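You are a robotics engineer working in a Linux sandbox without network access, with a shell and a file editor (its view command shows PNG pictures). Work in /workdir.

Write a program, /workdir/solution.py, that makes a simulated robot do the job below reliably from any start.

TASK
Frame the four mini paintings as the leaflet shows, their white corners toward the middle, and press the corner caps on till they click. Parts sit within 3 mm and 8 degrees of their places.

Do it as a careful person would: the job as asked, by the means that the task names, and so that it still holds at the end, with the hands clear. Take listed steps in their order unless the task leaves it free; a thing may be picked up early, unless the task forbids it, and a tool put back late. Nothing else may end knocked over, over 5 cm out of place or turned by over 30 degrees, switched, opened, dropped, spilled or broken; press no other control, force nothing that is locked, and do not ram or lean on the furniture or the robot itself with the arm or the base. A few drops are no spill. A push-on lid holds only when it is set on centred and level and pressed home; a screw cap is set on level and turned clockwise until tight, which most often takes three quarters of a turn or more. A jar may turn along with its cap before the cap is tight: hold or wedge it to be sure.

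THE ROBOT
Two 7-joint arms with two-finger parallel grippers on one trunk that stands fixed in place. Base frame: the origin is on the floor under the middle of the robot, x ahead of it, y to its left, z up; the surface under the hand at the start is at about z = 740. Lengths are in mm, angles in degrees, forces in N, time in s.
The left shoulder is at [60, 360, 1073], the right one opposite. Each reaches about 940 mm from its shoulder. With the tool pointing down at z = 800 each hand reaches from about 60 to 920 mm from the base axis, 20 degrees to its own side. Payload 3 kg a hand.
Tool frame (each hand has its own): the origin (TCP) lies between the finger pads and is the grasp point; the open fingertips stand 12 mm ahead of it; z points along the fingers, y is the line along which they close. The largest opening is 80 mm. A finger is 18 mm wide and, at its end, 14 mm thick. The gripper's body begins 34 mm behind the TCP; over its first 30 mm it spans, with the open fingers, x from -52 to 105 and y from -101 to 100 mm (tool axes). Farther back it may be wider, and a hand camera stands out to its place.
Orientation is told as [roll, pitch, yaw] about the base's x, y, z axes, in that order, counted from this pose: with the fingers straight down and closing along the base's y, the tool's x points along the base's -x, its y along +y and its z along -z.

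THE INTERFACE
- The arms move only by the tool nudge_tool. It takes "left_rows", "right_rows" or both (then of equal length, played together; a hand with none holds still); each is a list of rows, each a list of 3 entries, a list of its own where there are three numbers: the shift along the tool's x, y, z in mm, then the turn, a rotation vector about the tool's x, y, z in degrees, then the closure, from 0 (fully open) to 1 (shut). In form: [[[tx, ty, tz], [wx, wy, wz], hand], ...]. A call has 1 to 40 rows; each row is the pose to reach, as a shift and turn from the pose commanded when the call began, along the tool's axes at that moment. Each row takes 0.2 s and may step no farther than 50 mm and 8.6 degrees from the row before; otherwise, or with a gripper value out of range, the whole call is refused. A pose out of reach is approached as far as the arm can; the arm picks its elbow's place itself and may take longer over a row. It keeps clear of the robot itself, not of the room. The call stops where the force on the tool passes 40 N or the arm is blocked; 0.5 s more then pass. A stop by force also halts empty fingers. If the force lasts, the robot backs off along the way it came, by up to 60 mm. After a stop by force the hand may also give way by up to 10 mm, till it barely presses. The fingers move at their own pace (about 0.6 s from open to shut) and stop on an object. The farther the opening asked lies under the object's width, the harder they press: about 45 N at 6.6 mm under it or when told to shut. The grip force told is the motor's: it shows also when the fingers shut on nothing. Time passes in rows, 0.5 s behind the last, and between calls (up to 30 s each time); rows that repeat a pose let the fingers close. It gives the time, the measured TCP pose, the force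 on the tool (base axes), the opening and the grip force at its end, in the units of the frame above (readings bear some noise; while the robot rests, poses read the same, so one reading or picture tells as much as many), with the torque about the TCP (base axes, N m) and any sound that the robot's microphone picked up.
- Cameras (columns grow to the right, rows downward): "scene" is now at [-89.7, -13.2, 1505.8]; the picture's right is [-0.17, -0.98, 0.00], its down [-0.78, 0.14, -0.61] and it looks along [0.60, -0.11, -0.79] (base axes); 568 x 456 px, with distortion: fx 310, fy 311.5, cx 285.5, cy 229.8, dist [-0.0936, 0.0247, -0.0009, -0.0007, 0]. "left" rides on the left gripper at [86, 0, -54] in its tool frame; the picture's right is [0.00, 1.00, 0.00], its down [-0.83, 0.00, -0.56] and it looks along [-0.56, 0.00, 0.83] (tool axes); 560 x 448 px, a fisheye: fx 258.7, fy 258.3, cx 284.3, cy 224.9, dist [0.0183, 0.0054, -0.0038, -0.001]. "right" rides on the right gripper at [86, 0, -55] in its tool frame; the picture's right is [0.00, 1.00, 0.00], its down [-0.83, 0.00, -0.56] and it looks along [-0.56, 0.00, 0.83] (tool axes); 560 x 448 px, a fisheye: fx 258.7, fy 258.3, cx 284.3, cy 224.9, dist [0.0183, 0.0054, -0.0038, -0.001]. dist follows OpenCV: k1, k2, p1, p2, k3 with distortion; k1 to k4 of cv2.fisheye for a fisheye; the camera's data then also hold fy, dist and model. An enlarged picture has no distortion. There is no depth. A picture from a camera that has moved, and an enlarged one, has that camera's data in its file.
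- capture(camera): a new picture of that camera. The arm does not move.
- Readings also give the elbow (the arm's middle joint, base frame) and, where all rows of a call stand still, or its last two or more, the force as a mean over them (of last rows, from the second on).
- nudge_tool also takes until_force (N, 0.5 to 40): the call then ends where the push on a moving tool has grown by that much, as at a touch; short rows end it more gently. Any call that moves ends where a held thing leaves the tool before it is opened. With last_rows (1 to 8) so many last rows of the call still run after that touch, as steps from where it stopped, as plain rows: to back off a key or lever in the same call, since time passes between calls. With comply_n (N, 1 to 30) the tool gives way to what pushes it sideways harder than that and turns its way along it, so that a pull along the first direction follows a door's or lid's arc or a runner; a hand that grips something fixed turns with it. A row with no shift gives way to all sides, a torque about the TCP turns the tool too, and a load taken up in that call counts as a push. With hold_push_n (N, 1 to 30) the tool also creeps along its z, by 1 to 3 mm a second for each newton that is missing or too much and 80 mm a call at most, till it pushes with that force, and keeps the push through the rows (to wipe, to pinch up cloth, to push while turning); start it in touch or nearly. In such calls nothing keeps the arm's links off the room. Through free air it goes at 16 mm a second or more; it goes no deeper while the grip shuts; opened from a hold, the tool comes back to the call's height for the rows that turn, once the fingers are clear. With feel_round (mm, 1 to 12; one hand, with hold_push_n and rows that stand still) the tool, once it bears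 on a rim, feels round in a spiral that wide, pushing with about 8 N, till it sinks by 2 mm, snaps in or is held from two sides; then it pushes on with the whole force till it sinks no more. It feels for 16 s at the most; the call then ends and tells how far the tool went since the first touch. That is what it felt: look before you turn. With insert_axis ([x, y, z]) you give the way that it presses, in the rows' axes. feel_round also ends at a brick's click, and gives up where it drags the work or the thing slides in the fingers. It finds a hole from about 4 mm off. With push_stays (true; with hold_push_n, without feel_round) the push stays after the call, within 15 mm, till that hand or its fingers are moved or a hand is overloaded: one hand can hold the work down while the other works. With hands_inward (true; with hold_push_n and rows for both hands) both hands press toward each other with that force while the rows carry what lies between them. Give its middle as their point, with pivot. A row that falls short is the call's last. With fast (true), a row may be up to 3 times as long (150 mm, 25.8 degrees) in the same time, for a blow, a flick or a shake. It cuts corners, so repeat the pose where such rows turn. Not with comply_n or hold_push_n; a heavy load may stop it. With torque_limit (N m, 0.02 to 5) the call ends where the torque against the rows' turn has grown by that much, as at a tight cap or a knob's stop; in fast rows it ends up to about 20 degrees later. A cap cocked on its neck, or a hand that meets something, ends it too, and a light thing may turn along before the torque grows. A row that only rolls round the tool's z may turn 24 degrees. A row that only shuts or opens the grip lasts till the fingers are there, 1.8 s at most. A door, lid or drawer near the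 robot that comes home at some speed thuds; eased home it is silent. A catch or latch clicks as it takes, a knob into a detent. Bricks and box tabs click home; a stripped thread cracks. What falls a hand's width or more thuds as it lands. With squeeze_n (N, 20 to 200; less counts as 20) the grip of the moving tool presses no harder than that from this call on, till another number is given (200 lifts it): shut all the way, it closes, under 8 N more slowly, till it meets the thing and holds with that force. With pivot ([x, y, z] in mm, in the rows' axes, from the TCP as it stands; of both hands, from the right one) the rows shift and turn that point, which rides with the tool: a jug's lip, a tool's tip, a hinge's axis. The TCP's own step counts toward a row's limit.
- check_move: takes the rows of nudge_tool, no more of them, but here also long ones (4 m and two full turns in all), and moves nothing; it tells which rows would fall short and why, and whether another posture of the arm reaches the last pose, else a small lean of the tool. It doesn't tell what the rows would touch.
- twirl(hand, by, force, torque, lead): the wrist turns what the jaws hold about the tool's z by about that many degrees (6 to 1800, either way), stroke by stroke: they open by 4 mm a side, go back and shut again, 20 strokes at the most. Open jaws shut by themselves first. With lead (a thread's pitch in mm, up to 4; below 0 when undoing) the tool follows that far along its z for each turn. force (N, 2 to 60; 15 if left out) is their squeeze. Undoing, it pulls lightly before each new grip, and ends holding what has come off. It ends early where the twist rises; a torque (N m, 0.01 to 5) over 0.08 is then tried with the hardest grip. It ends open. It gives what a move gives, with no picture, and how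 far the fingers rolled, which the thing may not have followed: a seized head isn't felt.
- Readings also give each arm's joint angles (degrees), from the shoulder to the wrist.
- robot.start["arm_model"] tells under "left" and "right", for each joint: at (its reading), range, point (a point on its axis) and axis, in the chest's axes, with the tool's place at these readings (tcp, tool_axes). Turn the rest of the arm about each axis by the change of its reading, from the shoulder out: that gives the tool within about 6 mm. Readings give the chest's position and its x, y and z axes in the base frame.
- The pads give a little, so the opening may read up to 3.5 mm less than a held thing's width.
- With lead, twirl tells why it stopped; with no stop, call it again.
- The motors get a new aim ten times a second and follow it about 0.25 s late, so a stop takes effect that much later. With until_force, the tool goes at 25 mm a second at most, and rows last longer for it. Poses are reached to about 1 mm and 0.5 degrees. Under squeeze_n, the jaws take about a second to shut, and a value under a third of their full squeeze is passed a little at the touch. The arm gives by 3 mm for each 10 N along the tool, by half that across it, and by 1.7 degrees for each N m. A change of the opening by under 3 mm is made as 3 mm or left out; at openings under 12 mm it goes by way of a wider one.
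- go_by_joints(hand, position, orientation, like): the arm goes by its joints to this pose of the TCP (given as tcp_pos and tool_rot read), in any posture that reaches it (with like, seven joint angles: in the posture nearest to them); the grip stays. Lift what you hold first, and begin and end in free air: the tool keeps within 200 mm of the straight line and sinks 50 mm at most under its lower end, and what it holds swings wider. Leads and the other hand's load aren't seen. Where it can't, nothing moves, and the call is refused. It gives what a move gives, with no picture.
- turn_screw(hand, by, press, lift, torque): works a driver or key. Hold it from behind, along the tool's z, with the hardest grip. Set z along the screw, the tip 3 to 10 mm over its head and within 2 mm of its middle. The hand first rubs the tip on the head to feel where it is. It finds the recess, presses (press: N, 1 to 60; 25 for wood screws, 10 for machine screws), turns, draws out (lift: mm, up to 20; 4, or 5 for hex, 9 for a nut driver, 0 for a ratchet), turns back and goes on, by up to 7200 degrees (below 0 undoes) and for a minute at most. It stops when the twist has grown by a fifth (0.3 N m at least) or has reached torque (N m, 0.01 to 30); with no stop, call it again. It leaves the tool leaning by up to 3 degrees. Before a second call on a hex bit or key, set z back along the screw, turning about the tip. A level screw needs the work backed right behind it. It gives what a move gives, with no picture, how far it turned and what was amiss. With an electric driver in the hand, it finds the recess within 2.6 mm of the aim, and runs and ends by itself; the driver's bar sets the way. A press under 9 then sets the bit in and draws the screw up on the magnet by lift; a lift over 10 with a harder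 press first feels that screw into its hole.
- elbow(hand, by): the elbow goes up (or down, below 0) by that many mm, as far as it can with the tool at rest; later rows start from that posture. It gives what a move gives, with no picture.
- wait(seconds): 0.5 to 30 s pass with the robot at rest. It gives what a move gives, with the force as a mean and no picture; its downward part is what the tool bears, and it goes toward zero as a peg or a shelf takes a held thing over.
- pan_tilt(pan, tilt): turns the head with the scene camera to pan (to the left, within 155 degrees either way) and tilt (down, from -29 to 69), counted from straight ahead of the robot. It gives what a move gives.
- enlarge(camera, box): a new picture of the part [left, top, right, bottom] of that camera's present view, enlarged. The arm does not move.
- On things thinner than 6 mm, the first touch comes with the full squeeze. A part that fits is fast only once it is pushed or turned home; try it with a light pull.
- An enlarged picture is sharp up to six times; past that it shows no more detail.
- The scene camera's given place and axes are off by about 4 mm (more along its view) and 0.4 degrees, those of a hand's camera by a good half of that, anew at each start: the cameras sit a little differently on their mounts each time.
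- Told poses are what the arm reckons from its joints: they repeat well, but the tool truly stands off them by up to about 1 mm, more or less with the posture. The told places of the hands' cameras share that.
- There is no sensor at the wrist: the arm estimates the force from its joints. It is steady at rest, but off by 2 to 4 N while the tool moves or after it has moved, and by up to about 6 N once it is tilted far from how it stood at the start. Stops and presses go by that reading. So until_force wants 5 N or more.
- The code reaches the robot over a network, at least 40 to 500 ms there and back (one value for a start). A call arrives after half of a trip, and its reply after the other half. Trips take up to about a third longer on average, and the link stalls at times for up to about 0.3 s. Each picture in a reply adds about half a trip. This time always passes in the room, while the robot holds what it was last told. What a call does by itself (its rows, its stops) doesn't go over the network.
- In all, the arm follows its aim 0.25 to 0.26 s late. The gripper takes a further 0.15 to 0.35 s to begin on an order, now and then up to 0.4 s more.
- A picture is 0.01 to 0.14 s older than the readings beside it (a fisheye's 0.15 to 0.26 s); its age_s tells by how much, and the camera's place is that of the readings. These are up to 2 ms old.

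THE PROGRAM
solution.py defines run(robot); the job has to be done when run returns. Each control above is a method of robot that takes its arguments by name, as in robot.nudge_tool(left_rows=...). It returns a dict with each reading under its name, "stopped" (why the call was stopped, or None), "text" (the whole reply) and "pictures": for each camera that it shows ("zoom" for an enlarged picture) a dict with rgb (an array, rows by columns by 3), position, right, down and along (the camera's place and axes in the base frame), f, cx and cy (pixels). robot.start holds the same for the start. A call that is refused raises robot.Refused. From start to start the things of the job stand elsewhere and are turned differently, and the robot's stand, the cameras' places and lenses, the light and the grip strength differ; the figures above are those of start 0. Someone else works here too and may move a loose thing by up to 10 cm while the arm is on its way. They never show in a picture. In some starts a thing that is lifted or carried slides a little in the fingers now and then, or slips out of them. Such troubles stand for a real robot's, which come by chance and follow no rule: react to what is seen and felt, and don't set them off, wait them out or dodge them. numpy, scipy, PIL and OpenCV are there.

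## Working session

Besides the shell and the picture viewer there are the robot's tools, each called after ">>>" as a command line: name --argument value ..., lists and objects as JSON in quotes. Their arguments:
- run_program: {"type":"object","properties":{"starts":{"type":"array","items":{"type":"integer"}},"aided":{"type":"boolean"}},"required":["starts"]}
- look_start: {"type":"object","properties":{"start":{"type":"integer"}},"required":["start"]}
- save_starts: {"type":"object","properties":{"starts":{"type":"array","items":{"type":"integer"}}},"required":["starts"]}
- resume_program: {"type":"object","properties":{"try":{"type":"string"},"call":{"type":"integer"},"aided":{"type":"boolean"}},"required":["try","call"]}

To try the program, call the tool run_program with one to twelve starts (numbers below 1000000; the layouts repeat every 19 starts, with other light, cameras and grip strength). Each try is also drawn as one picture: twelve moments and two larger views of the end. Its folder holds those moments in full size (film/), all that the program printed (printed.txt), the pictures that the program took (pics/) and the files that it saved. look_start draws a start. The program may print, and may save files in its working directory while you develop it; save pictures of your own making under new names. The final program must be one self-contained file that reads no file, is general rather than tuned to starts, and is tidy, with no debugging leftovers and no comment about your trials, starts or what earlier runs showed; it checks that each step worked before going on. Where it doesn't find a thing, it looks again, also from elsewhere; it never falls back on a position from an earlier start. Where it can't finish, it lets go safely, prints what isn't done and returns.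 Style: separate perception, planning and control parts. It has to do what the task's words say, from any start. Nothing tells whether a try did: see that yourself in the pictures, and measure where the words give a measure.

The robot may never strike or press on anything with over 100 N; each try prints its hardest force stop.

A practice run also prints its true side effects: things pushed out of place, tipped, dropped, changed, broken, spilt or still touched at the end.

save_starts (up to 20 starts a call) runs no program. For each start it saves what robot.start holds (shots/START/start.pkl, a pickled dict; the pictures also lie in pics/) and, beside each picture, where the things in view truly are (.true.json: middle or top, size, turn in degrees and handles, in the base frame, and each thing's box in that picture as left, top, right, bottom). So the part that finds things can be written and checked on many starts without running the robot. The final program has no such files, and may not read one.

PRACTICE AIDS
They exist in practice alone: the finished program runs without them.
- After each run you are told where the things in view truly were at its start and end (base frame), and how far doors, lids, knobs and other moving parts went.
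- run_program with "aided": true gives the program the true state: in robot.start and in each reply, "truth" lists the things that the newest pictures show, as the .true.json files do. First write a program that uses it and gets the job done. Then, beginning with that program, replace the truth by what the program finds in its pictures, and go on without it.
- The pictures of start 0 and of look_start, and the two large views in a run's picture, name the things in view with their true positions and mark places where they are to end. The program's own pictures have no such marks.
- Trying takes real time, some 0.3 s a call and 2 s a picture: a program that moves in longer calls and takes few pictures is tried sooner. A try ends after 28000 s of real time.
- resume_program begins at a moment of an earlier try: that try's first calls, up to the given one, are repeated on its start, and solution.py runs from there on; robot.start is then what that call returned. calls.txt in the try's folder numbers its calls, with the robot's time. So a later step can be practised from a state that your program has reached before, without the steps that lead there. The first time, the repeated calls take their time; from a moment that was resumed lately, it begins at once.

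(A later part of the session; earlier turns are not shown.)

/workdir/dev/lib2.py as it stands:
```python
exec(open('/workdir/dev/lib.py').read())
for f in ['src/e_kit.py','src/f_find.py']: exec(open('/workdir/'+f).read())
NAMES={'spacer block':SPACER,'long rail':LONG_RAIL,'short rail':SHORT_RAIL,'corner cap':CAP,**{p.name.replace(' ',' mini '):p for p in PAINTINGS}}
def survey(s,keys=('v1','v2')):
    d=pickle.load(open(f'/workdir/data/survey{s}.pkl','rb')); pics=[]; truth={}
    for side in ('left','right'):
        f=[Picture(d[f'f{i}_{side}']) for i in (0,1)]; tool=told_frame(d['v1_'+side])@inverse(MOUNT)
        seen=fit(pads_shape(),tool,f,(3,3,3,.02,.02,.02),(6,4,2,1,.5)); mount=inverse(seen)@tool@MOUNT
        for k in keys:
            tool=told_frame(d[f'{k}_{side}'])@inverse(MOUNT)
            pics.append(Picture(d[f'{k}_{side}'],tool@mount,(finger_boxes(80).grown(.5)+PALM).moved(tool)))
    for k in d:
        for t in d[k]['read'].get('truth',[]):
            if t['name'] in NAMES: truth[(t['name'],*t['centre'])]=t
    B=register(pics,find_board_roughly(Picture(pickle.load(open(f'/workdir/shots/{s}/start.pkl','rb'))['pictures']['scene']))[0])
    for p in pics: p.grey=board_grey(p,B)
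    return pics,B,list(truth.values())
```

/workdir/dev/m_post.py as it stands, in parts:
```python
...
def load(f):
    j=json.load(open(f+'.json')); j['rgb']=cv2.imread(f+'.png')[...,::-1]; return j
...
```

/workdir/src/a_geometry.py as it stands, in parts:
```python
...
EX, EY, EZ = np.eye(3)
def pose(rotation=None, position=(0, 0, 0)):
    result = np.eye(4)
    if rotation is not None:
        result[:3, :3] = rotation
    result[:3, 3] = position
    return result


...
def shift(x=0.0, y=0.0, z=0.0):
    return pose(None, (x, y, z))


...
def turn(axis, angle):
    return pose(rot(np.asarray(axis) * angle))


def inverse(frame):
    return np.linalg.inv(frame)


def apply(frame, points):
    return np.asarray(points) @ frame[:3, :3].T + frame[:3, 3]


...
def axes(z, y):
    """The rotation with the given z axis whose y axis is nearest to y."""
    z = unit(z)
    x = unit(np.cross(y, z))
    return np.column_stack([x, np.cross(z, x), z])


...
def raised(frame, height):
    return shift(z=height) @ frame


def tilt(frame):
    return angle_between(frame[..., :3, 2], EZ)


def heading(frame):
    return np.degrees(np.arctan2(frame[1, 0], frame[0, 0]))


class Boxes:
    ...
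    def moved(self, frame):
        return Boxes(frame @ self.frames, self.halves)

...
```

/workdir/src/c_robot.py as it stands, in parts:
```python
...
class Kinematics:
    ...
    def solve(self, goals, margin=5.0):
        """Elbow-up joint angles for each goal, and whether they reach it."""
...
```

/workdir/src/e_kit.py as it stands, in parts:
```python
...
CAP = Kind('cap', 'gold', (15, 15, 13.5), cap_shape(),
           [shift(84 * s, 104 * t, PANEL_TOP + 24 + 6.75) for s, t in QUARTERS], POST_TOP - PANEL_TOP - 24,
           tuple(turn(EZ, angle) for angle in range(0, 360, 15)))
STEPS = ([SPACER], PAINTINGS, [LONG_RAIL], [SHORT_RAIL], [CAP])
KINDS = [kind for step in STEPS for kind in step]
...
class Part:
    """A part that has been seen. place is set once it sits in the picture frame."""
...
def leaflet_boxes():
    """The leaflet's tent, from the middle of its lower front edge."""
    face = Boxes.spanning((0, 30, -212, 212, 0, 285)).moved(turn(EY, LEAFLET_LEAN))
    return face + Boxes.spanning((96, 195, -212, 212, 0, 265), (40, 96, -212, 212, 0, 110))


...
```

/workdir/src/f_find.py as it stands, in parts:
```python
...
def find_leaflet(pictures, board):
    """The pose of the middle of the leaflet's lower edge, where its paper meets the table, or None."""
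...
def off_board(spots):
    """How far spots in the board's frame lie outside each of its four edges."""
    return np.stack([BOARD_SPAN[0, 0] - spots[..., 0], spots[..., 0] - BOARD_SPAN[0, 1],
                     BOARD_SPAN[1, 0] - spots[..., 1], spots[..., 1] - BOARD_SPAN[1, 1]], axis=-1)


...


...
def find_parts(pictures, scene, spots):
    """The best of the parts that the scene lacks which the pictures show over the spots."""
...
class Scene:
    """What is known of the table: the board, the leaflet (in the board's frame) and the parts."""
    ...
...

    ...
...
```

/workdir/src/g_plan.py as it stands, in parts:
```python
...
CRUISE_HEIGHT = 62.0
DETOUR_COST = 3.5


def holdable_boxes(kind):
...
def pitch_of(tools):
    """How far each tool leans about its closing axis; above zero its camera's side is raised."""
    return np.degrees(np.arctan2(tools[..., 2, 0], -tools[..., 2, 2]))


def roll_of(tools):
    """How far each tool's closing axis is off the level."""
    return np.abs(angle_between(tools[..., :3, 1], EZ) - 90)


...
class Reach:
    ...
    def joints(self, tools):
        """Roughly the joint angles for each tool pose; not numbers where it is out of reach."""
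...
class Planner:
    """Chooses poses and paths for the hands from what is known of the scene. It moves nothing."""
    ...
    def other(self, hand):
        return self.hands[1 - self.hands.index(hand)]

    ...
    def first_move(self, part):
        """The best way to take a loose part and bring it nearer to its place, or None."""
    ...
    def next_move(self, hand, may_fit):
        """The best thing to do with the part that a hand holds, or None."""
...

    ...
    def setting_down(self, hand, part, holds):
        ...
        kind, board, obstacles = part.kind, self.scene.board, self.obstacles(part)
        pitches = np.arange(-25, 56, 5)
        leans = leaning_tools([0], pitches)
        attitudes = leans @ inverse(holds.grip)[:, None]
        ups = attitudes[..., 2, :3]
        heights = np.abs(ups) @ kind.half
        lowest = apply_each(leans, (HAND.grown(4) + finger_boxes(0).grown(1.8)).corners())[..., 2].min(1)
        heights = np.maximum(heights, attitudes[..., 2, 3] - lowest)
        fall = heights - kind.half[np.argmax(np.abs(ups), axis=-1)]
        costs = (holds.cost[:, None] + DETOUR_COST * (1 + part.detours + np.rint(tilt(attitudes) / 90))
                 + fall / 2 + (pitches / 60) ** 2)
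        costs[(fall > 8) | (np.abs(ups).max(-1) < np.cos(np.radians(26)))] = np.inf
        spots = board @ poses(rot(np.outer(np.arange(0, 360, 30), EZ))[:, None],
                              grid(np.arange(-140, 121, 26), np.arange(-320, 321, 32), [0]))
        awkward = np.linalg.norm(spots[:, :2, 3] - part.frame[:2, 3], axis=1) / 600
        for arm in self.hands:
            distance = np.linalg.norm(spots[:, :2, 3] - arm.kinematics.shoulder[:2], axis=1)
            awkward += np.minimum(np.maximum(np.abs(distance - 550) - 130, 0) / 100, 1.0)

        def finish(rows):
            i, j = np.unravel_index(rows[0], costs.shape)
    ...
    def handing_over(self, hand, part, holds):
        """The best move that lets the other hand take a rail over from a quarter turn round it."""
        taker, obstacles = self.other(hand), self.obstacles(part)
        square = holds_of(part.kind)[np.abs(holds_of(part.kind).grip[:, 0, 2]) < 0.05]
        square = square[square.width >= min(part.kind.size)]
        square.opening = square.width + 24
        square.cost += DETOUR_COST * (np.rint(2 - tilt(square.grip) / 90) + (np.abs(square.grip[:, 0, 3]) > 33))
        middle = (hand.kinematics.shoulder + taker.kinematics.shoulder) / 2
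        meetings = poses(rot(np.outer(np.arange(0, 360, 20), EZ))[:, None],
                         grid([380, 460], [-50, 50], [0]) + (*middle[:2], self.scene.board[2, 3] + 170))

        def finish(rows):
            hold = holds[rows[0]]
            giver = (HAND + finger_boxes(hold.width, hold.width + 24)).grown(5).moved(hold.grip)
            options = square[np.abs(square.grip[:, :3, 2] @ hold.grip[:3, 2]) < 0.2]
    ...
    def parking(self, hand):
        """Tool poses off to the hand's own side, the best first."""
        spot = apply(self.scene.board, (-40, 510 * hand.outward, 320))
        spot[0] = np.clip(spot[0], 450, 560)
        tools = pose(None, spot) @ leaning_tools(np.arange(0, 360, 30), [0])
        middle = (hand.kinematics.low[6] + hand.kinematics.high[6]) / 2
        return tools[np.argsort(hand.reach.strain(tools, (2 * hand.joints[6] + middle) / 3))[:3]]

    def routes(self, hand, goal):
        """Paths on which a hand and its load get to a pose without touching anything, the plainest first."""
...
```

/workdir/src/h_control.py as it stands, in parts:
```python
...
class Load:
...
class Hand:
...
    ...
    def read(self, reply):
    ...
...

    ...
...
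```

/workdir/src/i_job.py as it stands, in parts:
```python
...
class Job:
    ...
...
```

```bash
    def lying(self, without=None):
        return solids_of([part for part in self.parts if part is not without and not part.held])

    def obstacles(self, without=None):
        return (board_boxes() + self.SIDES + self.leaflet.grown(5)).moved(self.board) + self.lying(without)

    def screens(self, without=None):
        """What may hide a part from a camera."""
        return ((board_boxes(3.0) + self.leaflet).moved(self.board) + self.lying(without)).grown(-0.3)

    def free_places(self, kind):
        return [place for place in kind.places if not any(part.place is place for part in self.parts)]

    def loose(self, kinds):
        return [part for part in self.parts if part.kind in kinds and part.place is None]

    def missing(self):
        """One entry for each part that is not known to be anywhere."""
        return [kind for kind in KINDS for _ in range(len(kind.places) - sum(part.kind is kind for part in self.parts))]

    def refute(self, part):
        self.parts.remove(part)
        self.refuted.append(part)

    def trust(self, part):
        """Lower for a find where a close look has shown that no such part is."""
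        return 0.5 ** sum(other.kind is part.kind and apart(other.frame, part.frame)[0] < 12 for other in self.refuted)

    def spots(self, near=None, radius=140.0):
        """Points of the board's plane, in its frame, where parts may lie: all, or those near a point of the room."""
        spots = grid(np.arange(-215, 260, SEARCH_STEP), np.arange(-520, 521, SEARCH_STEP), [0])
        spots = spots[(np.abs(spots[:, 0] - 4) > 112) | (np.abs(spots[:, 1]) > 126)]
        if near is None:
            return spots
        return spots[np.linalg.norm((apply(self.board, spots) - near)[:, :2], axis=1) < radius]
'''
open(p,'w').write(s)
p='src/g_plan.py'; s=open(p).read()
s=s.replace("return self.scene.solids(without) + self.scene.surroundings() + self.bases","return self.scene.obstacles(without) + self.bases")
open(p,'w').write(s)
E
cat > src/h_control.py <<'E'


# ======================================================================================
# Control: the hands
# ======================================================================================

class Setback(Exception):
    """A step went otherwise than planned. The job then looks again and tries anew."""


@dataclass
class Load:
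    """A part between the jaws, with the tool's pose in the part's frame."""

    part: Part
    grip: np.ndarray
    width: float
    tries: int = 0


class Hand:
    """One arm with its gripper and its camera. pose is where the tool is, aim where it was last told to be."""

    def __init__(self, robot, side):
        self.robot, self.side = robot, side
        self.outward = 1 if side == 'left' else -1
        self.kinematics = Kinematics(robot.start, side)
        self.reach = Reach(self.kinematics)
        self.load, self.parked, self.opening = None, False, 80.0
        self.read(robot.start)
        self.aim = self.pose
        self.lens = robot.start['pictures'][side]
        self.mount = self.told_mount = inverse(self.pose) @ told_frame(self.lens)
        self.grey, self.pad_pictures = np.full(3, 100.0), []

    def read(self, reply):
        angles = Rotation.from_euler('xyz', reply[f'{self.side}_tool_rot'], degrees=True)
        self.pose = pose(angles.as_matrix() @ TOOL_DOWN, reply[f'{self.side}_tcp_pos'])
        self.gap = reply[f'{self.side}_finger_gap']
        self.joints = np.array(reply[f'{self.side}_joint angles'])
        self.clicked = any(line.startswith('heard') and ('snap' in line or 'click' in line)
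                           for line in reply['text'].splitlines())
        if self.load:
            self.load.part.frame = self.pose @ inverse(self.load.grip)

    def body(self):
        """The hand and its load, in the tool's frame."""
        if self.load:
            return HAND + finger_boxes(self.gap) + self.load.part.kind.box.moved(inverse(self.load.grip))
        return HAND + finger_boxes(*sorted((self.gap, self.opening)))

    def holds_load(self):
        return -4 < self.gap - self.load.width < 2.5

    def rows(self, path):
        rows, before = [], np.zeros(3)
        for step in inverse(self.aim) @ np.array(path):
            short = rotvec(step)
            before = min(short, short - 360 * unit(short), key=lambda vector: np.linalg.norm(vector - before))
            rows.append([step[:3, 3].tolist(), before.tolist(), 1 - self.opening / 80])
        return {f'{self.side}_rows': rows}

    def can_follow(self, path):
        try:
            return 'every row is in reach' in self.robot.check_move(**self.rows(path))['text']
        except self.robot.Refused:
            return False

    def play(self, path, **options):
        """One call of nudge_tool. Returns why it was stopped, or None."""
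        reply = self.robot.nudge_tool(**self.rows(path), **options)
        self.read(reply)
        distance, angle = apart(self.pose, path[-1])
        arrived = not reply['stopped'] and 'hold_push_n' not in options and distance < 1.2 and angle < 1
        self.aim = mixed(path[-1], self.pose, 0.4) if arrived else self.pose
        self.parked = False
        return reply['stopped']

    def go(self, *path, pace=45.0):
        """Go through the poses of a free path."""
        steps = dense([self.aim, *path], pace) + [path[-1]]
        while steps:
            stopped = self.play(steps[:32])
            distance, angle = apart(self.pose, steps[:32][-1])
            if stopped or distance > 4 or angle > 3:
                self.reach.failed.append(path[-1])
                raise Setback(stopped or 'the arm fell short')
            steps = steps[32:]

    def align(self, goal):
        """Go to a pose nearby as exactly as the arm can, and let the fingers get to their opening."""
        for _ in range(3):
            self.go(goal, pace=15)
            if max(apart(self.pose, goal)) < 0.4 and (self.load or abs(self.gap - self.opening) < 1):
                break

    def lower(self, goal, force):
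        """Go slowly toward a pose until the hand meets that force. Returns how far it stays above the pose."""
        stopped = self.play(dense([self.aim, goal], 4.0)[:40], until_force=force)
        if stopped and self.load and not self.holds_load():
            raise Setback(stopped)
        return self.pose[2, 3] - goal[2, 3]

    def feel_round(self, radius):
        """Bear down on what the load rests on and circle until it sinks."""
        self.play([self.aim] * 3, hold_push_n=10, feel_round=radius, insert_axis=(-self.aim[2, :3]).tolist())

    def set_opening(self, opening, **options):
        self.opening = float(np.clip(opening, 0, 80))
        self.play([self.aim], **options)

    def grip(self, load):
        """Shut the jaws on a part. Returns whether they came to rest at its width."""
        self.set_opening(0, squeeze_n=45 if load.part.kind.slender else 30)
        if self.gap > load.width + 0.5:
            self.set_opening(0)
        self.load = load
        load.part.held = self.holds_load()
        if not load.part.held:
            self.load = None
        return load.part.held

    def release(self, opening):
        self.load.part.held, self.load = False, None
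        for _ in range(3):
            self.set_opening(opening)
            if self.gap > opening - 1.2:
                break

    def raise_elbow(self):
        """Lift the elbow again if it has swung out to the side."""
        if abs(self.joints[2]) > 35:
            self.read(self.robot.elbow(hand=self.side, by=200))

    def enlarged(self, points):
        whole = Picture(self.lens, self.pose @ self.mount)
        pixels = whole.project(points)[0]
        middle, half = (pixels.min(0) + pixels.max(0)) / 2, np.clip(np.ptp(pixels, axis=0).max() / 2, 40, 150)
        low = np.clip(middle - half, 0, whole.size - 2 * half)
        return self.robot.enlarge(camera=self.side, box=[int(v) for v in (*low, *(low + 2 * half))])['pictures']['zoom']

    def look(self, points=None):
        """A picture from the hand's camera, enlarged to the given points if there are any."""
        shot = self.robot.capture(camera=self.side)['pictures'][self.side] if points is None else self.enlarged(points)
        blinds = (finger_boxes(self.gap).grown(0.5) + PALM).moved(self.pose)
        return Picture(shot, self.pose @ self.mount, blinds, self.grey)

    def calibrate(self):
        """Work out where the camera truly sits, from how it has seen the wide open fingers, now and before."""
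        for side in (-1, 1):
            pad = Boxes.spanning((-12, 12, *sorted((side * 34, side * 56)), -9, 15)).moved(self.pose)
            self.pad_pictures.append(Picture(self.enlarged(pad.corners()), self.told_mount))
        seen = fit(pads_shape(), np.eye(4), self.pad_pictures, (3, 3, 3, 0.02, 0.02, 0.02), (6, 4, 2, 1, 0.5))
        self.mount = inverse(seen) @ self.told_mount
E
cat > src/i_job.py <<'E'


# ======================================================================================
# Control: the job
# ======================================================================================

class Unfinished(Exception):
    """The job cannot go on."""


class Job:
    SURVEY_POINTS = ((-110, 150), (70, 150), (70, 380), (-110, 380))
    LOOK_HEIGHTS = (70, 28, 28, 28)

    def __init__(self, robot):
        self.robot = robot
        self.hands = [Hand(robot, side) for side in ('left', 'right')]
        self.scene = Scene(find_board_roughly(Picture(robot.start['pictures']['scene']))[0])
        self.planner = Planner(self.scene, self.hands)

    # ---------------------------------------------------------------------------------- moving about

    def travel(self, hand, goal, *then):
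        """Bring a hand to a pose, if it can also go on from there through the poses in then."""
        other = self.planner.other(hand)
        if not other.parked and not other.load:
            self.park(other)
        if not self.follow_route(hand, goal, *then):
            hand.reach.failed.append(goal)
            raise Setback('no way there')

    def follow_route(self, hand, goal, *then):
        for path in itertools.islice(self.planner.routes(hand, goal), 4):
            if hand.can_follow([*path, *then]):
                hand.go(*path)
                hand.raise_elbow()
                return True
        return False

    def park(self, hand):
        if not any(self.follow_route(hand, goal) for goal in self.planner.parking(hand)):
            raise Setback('no way to the side')
        hand.parked = True

    def rise(self, hand, height):
        """Lift a hand straight up, slowly at first."""
        start = hand.aim
        hand.go(*[raised(start, step) for step in (3, 8, 16) if step < height], raised(start, height), pace=25)

    def recover(self):
        """After a setback, find out what the hands still hold and bring them clear of the table."""
        for hand in self.hands:
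            if hand.parked:
                continue
            hand.play([hand.aim])
            if hand.load and not hand.holds_load():
                self.scene.parts.remove(hand.load.part)
                hand.load = None
            lowest = apply(hand.aim, hand.body().corners())[:, 2].min() - self.scene.board[2, 3]
            if lowest < CRUISE_HEIGHT - 10:
                hand.play(dense([hand.aim, raised(hand.aim, CRUISE_HEIGHT - lowest)], 10))

    # ---------------------------------------------------------------------------------- looking

    def view(self, hand, point, distance):
        """Bring a hand's camera to look at a point."""
        for _ in range(3):
            cost, tool = self.planner.view(hand, point, distance)
            try:
                if np.isfinite(cost):
                    return self.travel(hand, tool)
            except Setback:
                self.recover()
        raise Setback('no view')

    def best_viewer(self, point, distance):
        return min(self.hands, key=lambda hand: self.planner.view(hand, point, distance)[0] + hand.parked)

    def survey(self, distance=300.0):
        """Look over the table with both hands, and find the board, the leaflet and all loose parts anew."""
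        scene, pictures = self.scene, {hand: [] for hand in self.hands}
        for hand in self.hands:
            hand.opening = 80.0
            for x, y in self.SURVEY_POINTS:
                self.view(hand, apply(scene.board, (x, y * hand.outward, 0)), distance)
                if len(hand.pad_pictures) < 4:
                    hand.calibrate()
                pictures[hand].append(hand.look())
            for picture in pictures[hand]:
                picture.frame = picture.frame @ inverse(picture.mount) @ hand.mount
        views = [picture for hand in self.hands for picture in pictures[hand]]
        scene.parts = [part for part in scene.parts if part.place is not None]
        scene.move_board(register(views, scene.board, scene.lying()))
        for hand in self.hands:
            hand.grey = np.median([board_grey(picture, scene.board) for picture in pictures[hand]], axis=0)
            for picture in pictures[hand]:
                picture.grey = hand.grey
        leaflet = find_leaflet(views, scene.board)
        if leaflet is not None:
            scene.leaflet = leaflet_boxes().moved(inverse(scene.board) @ leaflet)
        scene.parts += find_parts(views, scene, scene.spots())

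    def anchor(self, picture):
        """Make the scene agree with where a picture shows the board."""
        board = fit(BOARD, self.scene.board, [picture], (1.5, 1.5, 1.5, 0.01, 0.01, 0.2), (4, 2.5, 1.2), self.scene.lying())
        if support(BOARD, board, [picture], self.scene.lying())[0] > 0.3:
            self.scene.move_board(board)

    def search_near(self, hand, point):
        """Look for the missing parts round a point, first from where the hand is and then from higher up."""
        pictures, missing = [], len(self.scene.missing())
        for distance in (None, 240):
            if distance:
                self.view(hand, point, distance)
            pictures.append(hand.look())
            self.anchor(pictures[-1])
            found = find_parts(pictures, self.scene, self.scene.spots(point))
            self.scene.parts += [part for part in found if distance or part.score > 0.35]
            if len(self.scene.missing()) < missing:
                break

    def inspect(self, hand, part, pictures):
        """Take a close picture of a loose part, add it to the pictures, and settle the part's pose by them."""
        pictures.append(hand.look(part.kind.box.grown(14).moved(part.frame).corners()))
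        seen = examine(part, pictures, self.scene.board, self.scene.screens(part))
        if seen.score < CLEAR_SCORE:
            self.scene.refute(part)
            self.recover()
            self.search_near(hand, part.frame[:3, 3])
            raise Setback('the part is not where it was')
        part.frame = seen.frame

    # ---------------------------------------------------------------------------------- taking a part

    def choose(self, kinds):
        """The loose part to deal with next: one that lies well, near the hand at work."""
        def trouble(part):
            distance = min(np.linalg.norm(part.frame[:2, 3] - hand.pose[:2, 3]) + 400 * hand.parked for hand in self.hands)
            off = off_board(apply(inverse(self.scene.board), part.frame[:3, 3])).max() > -5
            return 2 * part.setbacks + (off or tilt(part.frame) > 5) - (part.detours > 0) + distance / 1000

        return min(self.scene.loose(kinds), key=trouble)

    def fetch(self, part):
        """Go to a loose part, looking at it on the way down, and take it."""
        move, hand, pictures = self.planner.first_move(part), None, []
        if move is None:
            hand = self.best_viewer(part.frame[:3, 3], 150)
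            self.view(hand, part.frame[:3, 3], 150)
            self.anchor(hand.look())
            self.inspect(hand, part, pictures)
            move = self.planner.first_move(part)
        for height in self.LOOK_HEIGHTS:
            if move is None:
                break
            move.hand.opening = move.hold.opening
            self.travel(move.hand, raised(move.hold.tool, height), move.hold.tool)
            if move.hand is not hand:
                hand, pictures = move.hand, []
                self.anchor(hand.look())
            self.inspect(hand, part, pictures)
            move = self.planner.first_move(part)
            if move and move.hand is hand and height < 40 and in_line(move.hold.tool, hand.pose):
                return self.take(hand, part, move.hold)
        raise Setback('no good hold')

    def take(self, hand, part, hold):
        hand.opening = hold.opening
        hand.align(raised(hold.tool, 24))
        if hand.lower(hold.tool, 8) < 2.5:
            miss = (inverse(hold.tool) @ hand.pose)[:3, 3] * (1, 0, 1)
            if hand.grip(Load(part, hold.grip @ shift(*miss), hold.width)):
                return self.rise(hand, 30)
            hand.set_opening(hold.opening)
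        hand.reach.failed.append(hold.tool)
        raise Setback('the jaws did not get the part')

    # ---------------------------------------------------------------------------------- bringing it somewhere

    def deliver(self, hand):
        """Make one move with the part that a hand holds."""
        move = self.planner.next_move(hand, hand.load.tries < 3)
        if move is None:
            raise Unfinished(f'there is nowhere to put a {hand.load.part.kind.name}')
        if move.place is not None:
            self.fit_in(move)
        elif move.takeover is not None:
            self.hand_over(move)
        else:
            self.set_down(move)

    def check_grip(self, hand, pictures):
        load = hand.load
        grip, score = measure_grip(load.part.kind, hand.pose, load.grip, pictures)
        if score > 0.3:
            load.grip, load.part.frame = grip, hand.pose @ inverse(grip)

    def set_down(self, move):
        hand, part = move.hand, move.hand.load.part
        tool = move.target @ hand.load.grip
        self.travel(hand, raised(tool, 22), tool)
        if hand.lower(raised(tool, -1), 6) > 6:
            hand.reach.failed.append(tool)
            raise Setback('the spot is not free')
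        hand.release(move.opening)
        part.frame = at_rest(part.kind, part.frame, self.scene.board)
        part.detours += 1
        self.rise(hand, 45)

    def hand_over(self, move):
        giver, taker, load = move.hand, self.planner.other(move.hand), move.hand.load
        kind, hold = load.part.kind, move.takeover
        self.travel(giver, move.target @ load.grip)
        taker.opening = hold.opening
        tool = load.part.frame @ hold.grip
        self.travel(taker, tool @ shift(z=-60), tool)
        screens = (HAND + finger_boxes(giver.gap)).moved(giver.pose)
        frame = fit(kind.shape, load.part.frame, [taker.look()], (3, 3, 3, 2, 2, 2), (6, 4, 2, 1), screens)
        tool = frame @ hold.grip
        taker.align(tool @ shift(z=-25))
        taker.lower(tool, 8)
        if apart(taker.pose, tool)[0] > 3 or not taker.grip(Load(load.part, hold.grip, hold.width)):
            load.part.held = True
            taker.set_opening(hold.opening)
            taker.go(taker.aim @ shift(z=-60), pace=15)
            taker.reach.failed.append(tool)
            raise Setback('the other hand did not get the part')
        giver.release(move.opening)
        load.part.held = True
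        giver.go(giver.aim @ shift(z=-15), giver.aim @ shift(z=-70), pace=20)
        self.park(giver)

    def sight_place(self, hand, end):
        """Measure the held part and the board in the same pictures. Returns where the part has to go."""
        kind, scene = hand.load.part.kind, self.scene
        if kind.slender:
            focus = apply(hand.pose, grid([0, 95], [-25, 25], [0, 40]))
        else:
            focus = (kind.box.grown(6).moved(hand.load.part.frame) + kind.box.grown(10).moved(scene.board @ end)).corners()
        pictures = [hand.look(), hand.look(focus)]
        self.check_grip(hand, pictures)
        occluders = scene.lying().grown(0.5) + hand.load.part.solids.grown(1)
        scene.move_board(fit(BOARD, scene.board, pictures, (2, 2, 2, 0.01, 0.01, 0.3), (4, 2.5, 1.2), occluders))
        board = fit(BOARD, scene.board, pictures, (1, 1, 1, 0.3, 0.3, 0.2), (2, 1.2, 1), occluders)
        if kind is CAP:
            tip = board @ shift(*end[:2, 3], POST_TOP)
            post, score = find_post(tip, pictures[1:], hand.load.part.solids)
            board = post @ inverse(tip) @ board if score > 0.45 else board
        outward = 0.3 * unit(end[:3, 3] * (1, 1, 0)) * kind.slender
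        return board @ shift(*outward) @ end

    def fit_in(self, move):
        """Set the held part on its place, let go, and see that it sits there."""
        hand, load = move.hand, move.hand.load
        part, kind = load.part, load.part.kind
        end, planned = inverse(self.scene.board) @ move.target, move.target @ load.grip
        self.travel(hand, raised(planned, kind.lead + 14), planned)
        load.tries += 1
        target = self.sight_place(hand, end)
        tool = target @ load.grip
        if not in_line(tool, planned, 6, 6) or abs(tool - planned)[2, 3] > 5:
            return
        hand.align(raised(tool, kind.lead + 3))
        if not self.sink(hand, tool):
            self.rise(hand, (raised(tool, kind.lead + 14) - hand.pose)[2, 3])
            return
        clicked = kind is CAP and self.press_cap(hand)
        hand.release(move.opening)
        self.rise(hand, 60)
        self.confirm(hand, part, move.place, target, clicked)

    def sink(self, hand, tool):
        """Lower the held part over its pins. Returns whether it went down."""
        kind = hand.load.part.kind
        down = 5.5 if kind is CAP else 3.0
        hand.clicks = 0
        if hand.lower(raised(tool, -4), 7) - 4 < down:
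            return True
        hand.feel_round(3)
        if (hand.pose - tool)[2, 3] < down:
            return True
        return hand.lower(hand.aim @ inverse(hand.aim) @ raised(hand.aim, (tool - hand.aim)[2, 3] - 4), 7) - 4 < down

    def press_cap(self, hand):
        """Push the held cap down until it clicks."""
        for force in (20, 28):
            if not hand.clicks:
                hand.lower(raised(hand.aim, -14), force)
        return hand.clicks > 0

    def confirm(self, hand, part, place, target, clicked):
        """See whether a part that was let go sits on its place, pressing it home if it stands proud."""
        kind = part.kind
        for pressed in (False, True):
            pictures = [hand.look(kind.box.grown(10).moved(target).corners())] + [hand.look() for _ in range(kind.slender)]
            seen = find_seated(kind, target, pictures, self.scene.screens(part))
            corners = (apply(seen.frame, kind.box.corners()) - apply(target, kind.box.corners()))
            proud, aside = corners[:, 2].max(), np.linalg.norm((seen.frame - target)[:2, 3])
            if seen.score > 0.3 and aside < 2.5 and proud < 2.8 and (kind is not CAP or clicked or proud < 1.5):
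                part.frame, part.place = self.scene.board @ place, place
                return
            if pressed or seen.score < 0.3 or aside > 2.5:
                break
            clicked = self.press_home(hand, seen) or clicked
        part.frame = seen.frame
        raise Setback('the part does not sit on its place')

    def press_home(self, hand, part):
        """Press on the highest part of a part's top with the shut fingers. Returns whether it clicked."""
        start, kind = hand.aim, part.kind
        tops = apply(part.frame, grid([-0.5, 0.5] if kind.slender else [0], [0], [1]) * kind.half)
        tool = pose(swing(start[:3, 2], -EZ) @ start[:3, :3], tops[np.argmax(tops[:, 2])] + 12 * EZ)
        hand.opening, hand.clicks = 0.0, 0
        hand.go(raised(tool, 40))
        hand.align(raised(tool, 8))
        hand.lower(raised(tool, -kind.lead - 10), 30 if kind is CAP else 15)
        hand.go(raised(tool, 40), start)
        return hand.clicks > 0

    # ---------------------------------------------------------------------------------- the whole

    def complete(self, kinds):
        """Fit all parts of one step of the leaflet."""
        surveys = 0
        for _ in range(16 * sum(len(kind.places) for kind in kinds)):
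            if not any(self.scene.free_places(kind) for kind in kinds):
                return
            holder, part = next((hand for hand in self.hands if hand.load), None), None
            try:
                if holder:
                    self.deliver(holder)
                elif self.scene.loose(kinds):
                    part = self.choose(kinds)
                    self.fetch(part)
                elif surveys < 3:
                    surveys += 1
                    self.survey((300.0, 250.0, 340.0)[surveys - 1])
                else:
                    raise Unfinished('a part cannot be found')
            except Setback:
                if part:
                    part.setbacks += 1
                self.recover()
        if any(self.scene.free_places(kind) for kind in kinds):
            raise Unfinished('too many tries failed')

    def let_go(self):
        """Put down whatever a hand still holds."""
        for hand in self.hands:
            for _ in range(3):
                if hand.load:
                    try:
                        self.set_down(self.planner.putting_away(hand))
                    except Setback:
                        self.recover()

    def do(self):
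        try:
            self.survey()
            for kinds in STEPS:
                self.complete(kinds)
        except Unfinished as reason:
            self.let_go()
            left = [f'{len(self.scene.free_places(kind))} x {kind.name}' for kind in KINDS if self.scene.free_places(kind)]
            print(f'Not finished: {reason}. Not fitted: {", ".join(left)}.')
        for hand in self.hands:
            if not hand.parked:
                self.park(hand)


def run(robot):
    Job(robot).do()
E
python3 - <<'E'
p='/workdir/src/h_control.py'; s=open(p).read()
s=s.replace('''        self.clicked = any(line''','''        self.clicks += any(line''').replace("self.load, self.parked, self.opening = None, False, 80.0","self.load, self.parked, self.opening, self.clicks = None, False, 80.0, 0")
s=s.replace('''        return Picture(shot, self.pose @ self.mount, blinds, self.grey)''','''        picture = Picture(shot, self.pose @ self.mount, blinds, self.grey)
        picture.mount = self.mount
        return picture''')
open(p,'w').write(s)
p='/workdir/src/f_find.py'; s=open(p).read()
s=s.replace('''def nearest_views(''','''def at_rest(kind, frame, board):
    """The pose in which a part comes to rest on the board when it is let go at frame."""
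    side = np.argmax(np.abs(frame[2, :3]))
    rotation = swing(frame[:3, side] * np.sign(frame[2, side]), EZ) @ frame[:3, :3]
    return pose(rotation, (*frame[:2, 3], board[2, 3] + kind.half[side]))


def nearest_views(''')
open(p,'w').write(s)
p='/workdir/src/i_job.py'; s=open(p).read()
s=s.replace("hand.lower(hand.aim @ inverse(hand.aim) @ raised(hand.aim,","hand.lower(raised(hand.aim,")
open(p,'w').write(s)
p='/workdir/src/g_plan.py'; s=open(p).read()
s=s.replace('''    def next_move(self, hand, may_fit):
        """The best thing to do with the part that a hand holds, or None."""
        holds = np.array([(hand.load.grip, hand.pose, hand.load.width, 80.0, 0.0)], HOLD).view(np.recarray)
        return self.best_use(hand.load.part, [(hand, holds)], may_fit)
''','''    @staticmethod
    def present_hold(hand):
        return np.array([(hand.load.grip, hand.pose, hand.load.width, 80.0, 0.0)], HOLD).view(np.recarray)

    def next_move(self, hand, may_fit):
        """The best thing to do with the part that a hand holds, or None."""
        return self.best_use(hand.load.part, [(hand, self.present_hold(hand))], may_fit)

    def putting_away(self, hand):
        return self.setting_down(hand, hand.load.part, self.present_hold(hand))
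''')
s=s.replace("if part.kind.slender and tilt(part.frame) > 60:\n                best = better(best, *[self.handing_over(hand, part, holds) for hand, holds in choices])","if part.kind.slender:\n                best = better(best, *[self.handing_over(hand, part, holds[tilt(holds.grip) < 120])\n                                      for hand, holds in choices])")
open(p,'w').write(s)
E
cat > build.sh <<'E'
#!/bin/sh
cd /workdir; cat src/a_geometry.py src/c_robot.py src/d_picture.py src/e_kit.py src/f_find.py src/g_plan.py src/h_control.py src/i_job.py "$@" > solution.py
E
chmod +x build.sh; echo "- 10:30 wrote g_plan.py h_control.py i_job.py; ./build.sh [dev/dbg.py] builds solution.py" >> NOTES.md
```

```text
(no output)
```

```bash
cd /workdir; cat > dev/lib3.py <<'E'
exec(open('/workdir/dev/lib2.py').read())
for f in ['g_plan','h_control','i_job']: exec(open(f'/workdir/src/{f}.py').read())
class Fake:
    def __init__(s,n): s.start=pickle.load(open(f'/workdir/shots/{n}/start.pkl','rb'))
E
cat > dev/mk_scene.py <<'E'
exec(open('/workdir/dev/lib3.py').read())
for s in map(int,sys.argv[1:]):
    pics,B,truth=pickle.load(open(f'/tmp/s{s}.pkl','rb')); t0=time.time()
    sc=Scene(B); L=find_leaflet(pics,B); sc.leaflet=leaflet_boxes().moved(inverse(B)@L)
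    f=find_parts(pics,sc,sc.spots()); out=[]
    for p in f:
        T=[t for t in truth if NAMES[t['name']] is p.kind]
        t=min(T,key=lambda t:np.linalg.norm(p.frame[:3,3]-t['centre'])); e=np.linalg.norm(p.frame[:3,3]-t['centre'])
        dy=(heading(p.frame)-t['yaw']+180)%360-180
        if not p.kind.white_corner: dy=(dy+90)%180-90
        dt=tilt(p.frame)-t['tilt']
        if p.kind is CAP: dy=dt=0
        if e>6 or abs(dy)>4 or abs(dt)>5 or p.score<0.25: out.append(f"{p.kind.name} {p.score:.2f} e{e:.0f} y{dy:.0f} t{tilt(p.frame):.0f}/{t['tilt']}")
    print(s,len(f),f'{time.time()-t0:.0f}s',out,flush=True)
    pickle.dump((B,inverse(B)@L,[(p.kind.name,p.frame) for p in f],truth),open(f'/workdir/data/scene{s}.pkl','wb'))
E
export OMP_NUM_THREADS=1; (python3 dev/mk_scene.py 0 1 2 3 4 5 6 7 8 9 > /tmp/a.txt 2>&1 &  python3 dev/mk_scene.py 10 11 12 13 14 15 16 17 18 > /tmp/b.txt 2>&1; wait); cat /tmp/a.txt /tmp/b.txt
```

```text
0 16 28s []
1 16 29s []
2 16 25s []
3 16 29s ['long rail 0.19 e4 y2 t0/0']
4 16 27s []
5 16 28s []
6 16 31s []
7 16 32s []
8 16 33s []
9 16 30s []
10 16 28s []
11 16 29s ['spacer 0.40 e4 y4 t59/47']
12 16 27s ['cap 0.31 e6 y0 t0/88']
13 16 29s []
14 16 27s []
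15 16 28s []
16 16 31s []
17 16 33s []
18 16 32s []
```

```bash
cd /workdir; cat > dev/t_plan.py <<'E'
exec(open('/workdir/dev/lib3.py').read())
BY={k.name:k for k in KINDS}
def load(s,flip):
    B,L,f,truth=pickle.load(open(f'/workdir/data/scene{s}.pkl','rb'))
    job=Job.__new__(Job); job.hands=[Hand(Fake(s),k) for k in ('left','right')]; sc=job.scene=Scene(B); job.planner=Planner(sc,job.hands)
    sc.leaflet=leaflet_boxes().moved(L)
    for n,fr in f:
        p=Part(BY[n],fr)
        if n=='cap':
            t=min([t for t in truth if t['name']=='corner cap'],key=lambda t:np.linalg.norm(fr[:3,3]-t['centre']))
            c=np.array(t['centre'],float)+(B[:3,3]-(MAT[s][0]+15,MAT[s][1],758)); b=apply(inverse(B),c)
            p.frame=pose(None,c)
            if t['tilt']>150: p.frame=p.frame@turn(EX,180)
            elif t['tilt']>50:
                out=(-EX,EX,-EY,EY)[np.argmax(off_board(b))]*flip; p.frame=pose(axes(out,np.cross(EZ,out)),c+0.5*EZ)
        sc.parts.append(p)
    return job
def put(h,T):
    h.pose=h.aim=T; h.joints=h.kinematics.solve(T)[0][0]; h.parked=False
def park(job,h): put(h,job.planner.parking(h)[0]); h.parked=True
def go(job,h,T,out):
    o=job.planner.other(h)
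    if not o.parked and not o.load: park(job,o)
    r=next(job.planner.routes(h,T),None)
    if r is None: out.append('NOROUTE')
    elif not h.kinematics.solve(r)[1].all(): out.append('route-ik')
    put(h,T)
    if h.load: h.load.part.frame=T@inverse(h.load.grip)
for s in map(int,sys.argv[2:]):
    job=load(s,int(sys.argv[1])); sc=job.scene; t0=time.time(); lines=[]; n=0
    for h in job.hands: park(job,h)
    for step in STEPS:
        while sc.loose(step):
            p=job.choose(step); b=apply(inverse(sc.board),p.frame[:3,3]); out=[f'{p.kind.name}{b.round(0)}t{tilt(p.frame):.0f}']; t1=time.time()
            m=job.planner.first_move(p); n+=1
            if m is None or p.detours>3: lines.append(out[0]+' NO PLAN'); sc.parts.remove(p); continue
            h=m.hand; h.opening=h.gap=m.hold.opening; go(job,h,raised(m.hold.tool,70),out); put(h,raised(m.hold.tool,30)); h.gap=m.hold.width
            out.append(f'{h.side[0]} c{m.cost:.1f} p{pitch_of(m.hold.tool):.0f} r{roll_of(m.hold.tool):.0f} w{m.hold.width:.0f}/{m.hold.opening:.0f} x{m.hold.grip[0,3]:.0f}'); odd=m.cost>4.5
            h.load=Load(p,m.hold.grip,m.hold.width); p.held=True; p.frame=h.pose@inverse(h.load.grip)
            while h.load:
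                m=job.planner.next_move(h,True)
                if m is None: out.append('NO PUT'); odd=True; h.load=None; sc.parts.remove(p); break
                T=m.target@h.load.grip
                if m.place is not None:
                    go(job,h,raised(T,p.kind.lead+14),out); out.append(f'fit p{pitch_of(T):.0f} c{m.cost:.1f}'); p.place=m.place; p.frame=sc.board@m.place; h.load=None; p.held=False; put(h,raised(T,60))
                elif m.takeover is not None:
                    go(job,h,T,out); o=job.planner.other(h); o.opening=o.gap=m.takeover.opening; T2=m.target@m.takeover.grip; go(job,o,T2@shift(z=-60),out); put(o,T2)
                    out.append(f'HAND c{m.cost:.1f} x{m.takeover.grip[0,3]:.0f} {h.joints.round(0)} {o.joints.round(0)}'); o.load=Load(p,m.takeover.grip,m.takeover.width); h.load=None; o.gap=18; h.gap=h.opening=48; put(h,T@shift(z=-70)); go(job,h,job.planner.parking(h)[0],out); h.parked=True; h=o; odd=True
                else:
                    go(job,h,raised(T,22),out); p.frame=at_rest(p.kind,m.target,sc.board); p.detours+=1; h.load=None; p.held=False; put(h,raised(T,45)); odd=True
                    out.append(f'DOWN p{pitch_of(T):.0f} t{tilt(m.target):.0f} {apply(inverse(sc.board),m.target[:3,3]).round(0)} c{m.cost:.1f}')
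            if odd or any('route' in o.lower() for o in out): lines.append(' '.join(out)+f' {time.time()-t1:.0f}s')
    print(s,n,'takes',f'{time.time()-t0:.0f}s'); [print('   ',l) for l in lines]; sys.stdout.flush()
E
export OMP_NUM_THREADS=1; timeout 550 python3 dev/t_plan.py 1 0 1 2>&1 | tail -30
```

```text
0 21 takes 4s
    cap[153. -69. -10.]t90 r c10.1 p0 r0 w15/27 x-8 DOWN p0 t90 [ 42. 160.   8.] c7.7 0s
    cap[ 42. 160.   8.]t90 r c10.9 p-0 r0 w15/27 x-8 DOWN p0 t90 [ 42. 160.   8.] c10.7 0s
    cap[ 42. 160.   8.]t90 r c14.4 p-0 r0 w15/27 x-8 DOWN p0 t90 [ 42. 160.   8.] c14.2 0s
    cap[ 42. 160.   8.]t90 r c17.9 p-0 r0 w15/27 x-8 DOWN p0 t90 [ 42. 160.   8.] c17.7 0s
    cap[ 42. 160.   8.]t90 NO PLAN
    cap[-43. 367. -10.]t90 l c9.1 p-20 r0 w15/22 x-11 DOWN p45 t25 [-36. 256.   9.] c6.0 0s
1 20 takes 5s
    short rail[   9. -392.   -9.]t90 r c8.2 p-10 r0 w24/36 x-39 DOWN p55 t90 [ -36. -256.   88.] c5.8 2s
    short rail[ -36. -256.   93.]t90 r c9.1 p10 r0 w24/44 x73 DOWN p-15 t90 [ -10. -224.   88.] c8.3 0s
    short rail[ -10. -224.   93.]t90 r c12.5 p-10 r0 w24/44 x73 DOWN p15 t90 [ -10. -224.   88.] c11.8 0s
    short rail[ -10. -224.   93.]t90 r c16.0 p10 r0 w24/44 x73 DOWN p-15 t90 [ -10. -224.   88.] c15.3 0s
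    short rail[ -10. -224.   93.]t90 NO PLAN
```

```bash
cd /workdir; python3 - <<'E'
p='/workdir/src/g_plan.py'; s=open(p).read()
s=s.replace("DETOUR_COST = 3.5\n","DETOUR_COST = 3.5\nQUARTER_TURN_COST = 9.0\n")
s=s.replace('''        fall = heights - kind.half[np.argmax(np.abs(ups), axis=-1)]
        costs = (holds.cost[:, None] + DETOUR_COST * (1 + part.detours + np.rint(tilt(attitudes) / 90))
                 + fall / 2 + (pitches / 60) ** 2)
        costs[(fall > 8) | (np.abs(ups).max(-1) < np.cos(np.radians(26)))] = np.inf
''','''        rest = kind.half[np.argmax(np.abs(ups), axis=-1)]
        costs = (holds.cost[:, None] + DETOUR_COST * (1 + part.detours) + (heights - rest) / 2 + (pitches / 60) ** 2
                 + QUARTER_TURN_COST * np.rint(tilt(attitudes) / 90))
        costs[(heights > rest + 8) | (rest > 26) | (np.abs(ups).max(-1) < np.cos(np.radians(23)))] = np.inf
''')
s=s.replace("square.cost += DETOUR_COST * (np.rint(2 - tilt(square.grip) / 90) + (np.abs(square.grip[:, 0, 3]) > 33))",
"square.cost += (QUARTER_TURN_COST * np.rint(2 - tilt(square.grip) / 90)\n                        + DETOUR_COST * (np.abs(square.grip[:, 0, 3]) > 33))")
open(p,'w').write(s)
E
export OMP_NUM_THREADS=1; (python3 dev/t_plan.py 1 0 1 2 3 4 5 6 7 8 9 > /tmp/a.txt 2>&1 &  python3 dev/t_plan.py 1 10 11 12 13 14 15 16 17 18 > /tmp/b.txt 2>&1; wait); cat /tmp/a.txt /tmp/b.txt | sed 's/  */ /g; s/\. / /g; s/\.\]/]/g'
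```

```text
0 19 takes 4s
 cap[153 -69 -10]t90 r c15.6 p0 r0 w15/27 x-8 DOWN p0 t90 [ 42 160 8] c13.2 0s
 cap[ 42 160 8]t90 r c13.8 p-20 r0 w15/27 x-11 DOWN p50 t20 [ 42 192 9] c10.7 0s
 cap[-43 367 -10]t90 l c9.4 p-20 r0 w15/22 x-11 DOWN p55 t15 [-36 288 8] c6.3 0s
1 16 takes 4s
 short rail[ 9 -392 -9]t90 r c9.2 p-20 r0 w24/36 x-59 HAND c6.4 x0 [ 19 0 9 143 76 40 -35] [ 22 17 15 124 74 32 -187] fit p-0 c1.0 2s
2 20 takes 4s
 spacer[-186 142 6]t32 NOROUTE r c3.2 p38 r14 w52/72 x0 NOROUTE fit p10 c0.7 0s
 cap[-196 -48 -11]t180 l c19.3 p50 r0 w15/18 x6 DOWN p-20 t110 [ 16 160 9] c14.6 1s
 cap[ 16 160 7]t90 l c17.2 p-0 r0 w15/35 x8 DOWN p0 t90 [ 16 160 8] c16.2 0s
 cap[ 16 160 7]t90 l c19.8 p-0 r0 w15/35 x8 DOWN p0 t90 [ 16 160 8] c19.7 0s
 cap[ 16 160 7]t90 l c23.3 p-0 r0 w15/35 x8 DOWN p0 t90 [ 16 160 8] c23.2 0s
 cap[ 16 160 7]t90 NO PLAN
3 20 takes 4s
 long rail[-94 378 -6]t0 r c14.5 p10 r0 w18/20 x91 DOWN p10 t0 [-36 256 12] c3.9 0s
 cap[-195 -236 -11]t180 l c23.7 p-0 r0 w15/35 x0 DOWN p-0 t180 [-140 32 7] c22.2 0s
 cap[-140 32 7]t180 l c22.1 p-20 r0 w15/35 x-8 DOWN p55 t105 [-140 160 9] c18.4 1s
 cap[-140 160 8]t90 l c15.8 p-20 r0 w15/35 x-11 DOWN p55 t15 [-140 160 8] c12.9 0s
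 cap[188 72 -10]t90 NO PLAN
4 16 takes 2s
 cap[ 164 -108 -11]t180 NO PLAN
5 16 takes 5s
 short rail[ 82 -392 -9]t90 r c9.5 p-10 r0 w24/31 x-55 HAND c6.8 x0 [ 19 19 19 140 4 -23 -101] [ 15 24 7 109 37 75 -57] fit p0 c1.1 2s
6 17 takes 4s
 cap[-182 -25 -10]t90 r c9.2 p-20 r0 w15/22 x-11 DOWN p55 t15 [-140 128 8] c6.1 0s
7 18 takes 4s
 short rail[ -78 -385 -8]t90 r c10.2 p10 r0 w24/31 x-52 HAND c7.1 x26 [ 21 22 17 137 5 -24 -101] [ 15 20 6 115 38 75 -39] fit p0 c1.0 2s
 cap[-187 -242 -11]t90 l c14.6 p0 r0 w15/27 x-8 DOWN p-0 t90 [ -36 -192 8] c13.0 0s
 cap[ -36 -192 7]t90 l c16.0 p-20 r0 w15/35 x-11 DOWN p50 t20 [-114 -160 13] c12.4 0s
8 16 takes 3s
 short rail[ -32 -376 -9]t90 NO PLAN
 cap[153 100 -11]t90 NO PLAN
9 17 takes 3s
 spacer[-184 233 8]t34 NOROUTE l c9.4 p25 r24 w32/52 x-25 NOROUTE DOWN p50 t0 [ -62 -192 10] c5.8 1s
10 19 takes 7s
 spacer[-203 263 -2]t90 r c14.6 p-0 r0 w52/72 x0 DOWN p-0 t90 [-140 96 16] c13.0 0s
 spacer[-140 96 16]t90 r c12.0 p60 r0 w52/72 x0 DOWN p-20 t10 [-114 192 13] c9.4 1s
 long rail[ -1 386 -9]t90 l c9.3 p10 r0 w24/28 x51 HAND c6.7 x-17 [ 22 22 16 137 5 -23 -101] [ 15 21 6 113 38 75 -38] fit p0 c0.9 2s
 cap[-183 65 -10]t90 l c11.4 p50 r0 w15/18 x-8 DOWN p-20 t20 [-62 192 9] c5.5 0s
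11 17 takes 4s
 spacer[-189 103 1]t59 r c7.2 p1 r0 w52/72 x0 DOWN p55 t5 [-114 -192 11] c6.3 1s
12 17 takes 3s
 cap[-181 184 -11]t90 r c14.1 p-20 r0 w15/18 x-11 DOWN p55 t15 [-140 64 8] c6.5 0s
13 20 takes 5s
 short rail[ -12 -389 -9]t90 r c9.7 p-0 r0 w24/31 x-53 HAND c7.5 x-0 [ 29 20 19 140 5 -24 -101] [ 14 21 7 115 43 69 -43] fit p0 c1.0 2s
 cap[-194 180 -11]t180 r c20.4 p-20 r0 w15/35 x-4 DOWN p50 t110 [-140 -160 10] c16.0 0s
 cap[-140 -160 7]t90 r c17.9 p20 r0 w15/35 x-11 DOWN p20 t90 [-140 -160 8] c16.3 0s
 cap[-140 -160 7]t90 r c20.6 p20 r0 w15/35 x-11 DOWN p20 t90 [-140 -160 8] c19.8 0s
 cap[-140 -160 7]t90 r c24.1 p20 r0 w15/35 x-11 DOWN p20 t90 [-140 -160 8] c23.3 0s
 cap[-140 -160 7]t90 NO PLAN
14 22 takes 4s
 cap[164 24 -11]t180 NO PLAN
 cap[-195 -9 -11]t180 NOROUTE r c19.0 p50 r0 w15/18 x-6 NOROUTE DOWN p-20 t110 [ -62 -192 9] c14.4 0s
 cap[ -62 -192 7]t90 r c17.1 p-10 r0 w15/35 x-8 DOWN p-10 t90 [ -62 -192 8] c16.2 0s
 cap[ -62 -192 7]t90 r c19.9 p-10 r0 w15/35 x-8 DOWN p-10 t90 [ -62 -192 8] c19.7 0s
 cap[ -62 -192 7]t90 r c23.4 p-10 r0 w15/35 x-8 DOWN p-10 t90 [ -62 -192 8] c23.2 0s
 cap[ -62 -192 7]t90 NO PLAN
 cap[-194 -199 -11]t180 l c19.1 p50 r0 w15/18 x6 DOWN p-20 t110 [ -10 -288 9] c14.2 0s
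 cap[ -10 -288 7]t90 r c11.7 p-30 r0 w15/35 x11 DOWN p40 t20 [ -10 -288 9] c9.1 0s
15 18 takes 3s
 spacer[-201 252 -2]t90 r c14.9 p0 r0 w20/40 x0 DOWN p-0 t90 [ -88 -192 16] c13.5 1s
 spacer[ -88 -192 16]t90 l c13.0 p-20 r0 w52/72 x0 DOWN p55 t15 [ -88 -256 14] c10.7 0s
 short rail[ -15 -326 13]t0 r c4.6 p-0 r0 w18/22 x13 fit p-0 c0.9 0s
16 20 takes 5s
 short rail[ 8 -392 -9]t90 r c9.2 p10 r0 w24/31 x-52 HAND c6.9 x26 [ 21 22 17 137 5 -23 -101] [ 15 20 6 115 38 75 -39] fit p0 c1.0 2s
 cap[-195 -9 -11]t180 r c19.1 p50 r0 w15/18 x-6 DOWN p-20 t110 [ -36 -160 9] c14.4 0s
 cap[ -36 -160 8]t90 r c17.1 p-10 r0 w15/35 x-8 DOWN p-10 t90 [ -36 -160 8] c16.2 0s
 cap[ -36 -160 8]t90 r c19.8 p-10 r0 w15/35 x-8 DOWN p-10 t90 [ -36 -160 8] c19.7 0s
 cap[ -36 -160 8]t90 r c23.3 p-10 r0 w15/35 x-8 DOWN p-10 t90 [ -36 -160 8] c23.2 0s
 cap[ -36 -160 8]t90 NO PLAN
17 16 takes 3s
18 19 takes 4s
 pink painting[114 165 9]t0 l c7.4 p-10 r0 w50/62 x15 DOWN p-10 t0 [-114 -192 8] c5.6 0s
 cap[-182 -78 -10]t90 l c9.7 p-20 r0 w15/22 x-11 DOWN p55 t15 [-140 -128 8] c6.3 0s
 cap[-182 -37 -10]t90 l c8.9 p-20 r0 w15/22 x-11 DOWN p55 t15 [-140 -128 8] c6.4 0s
```

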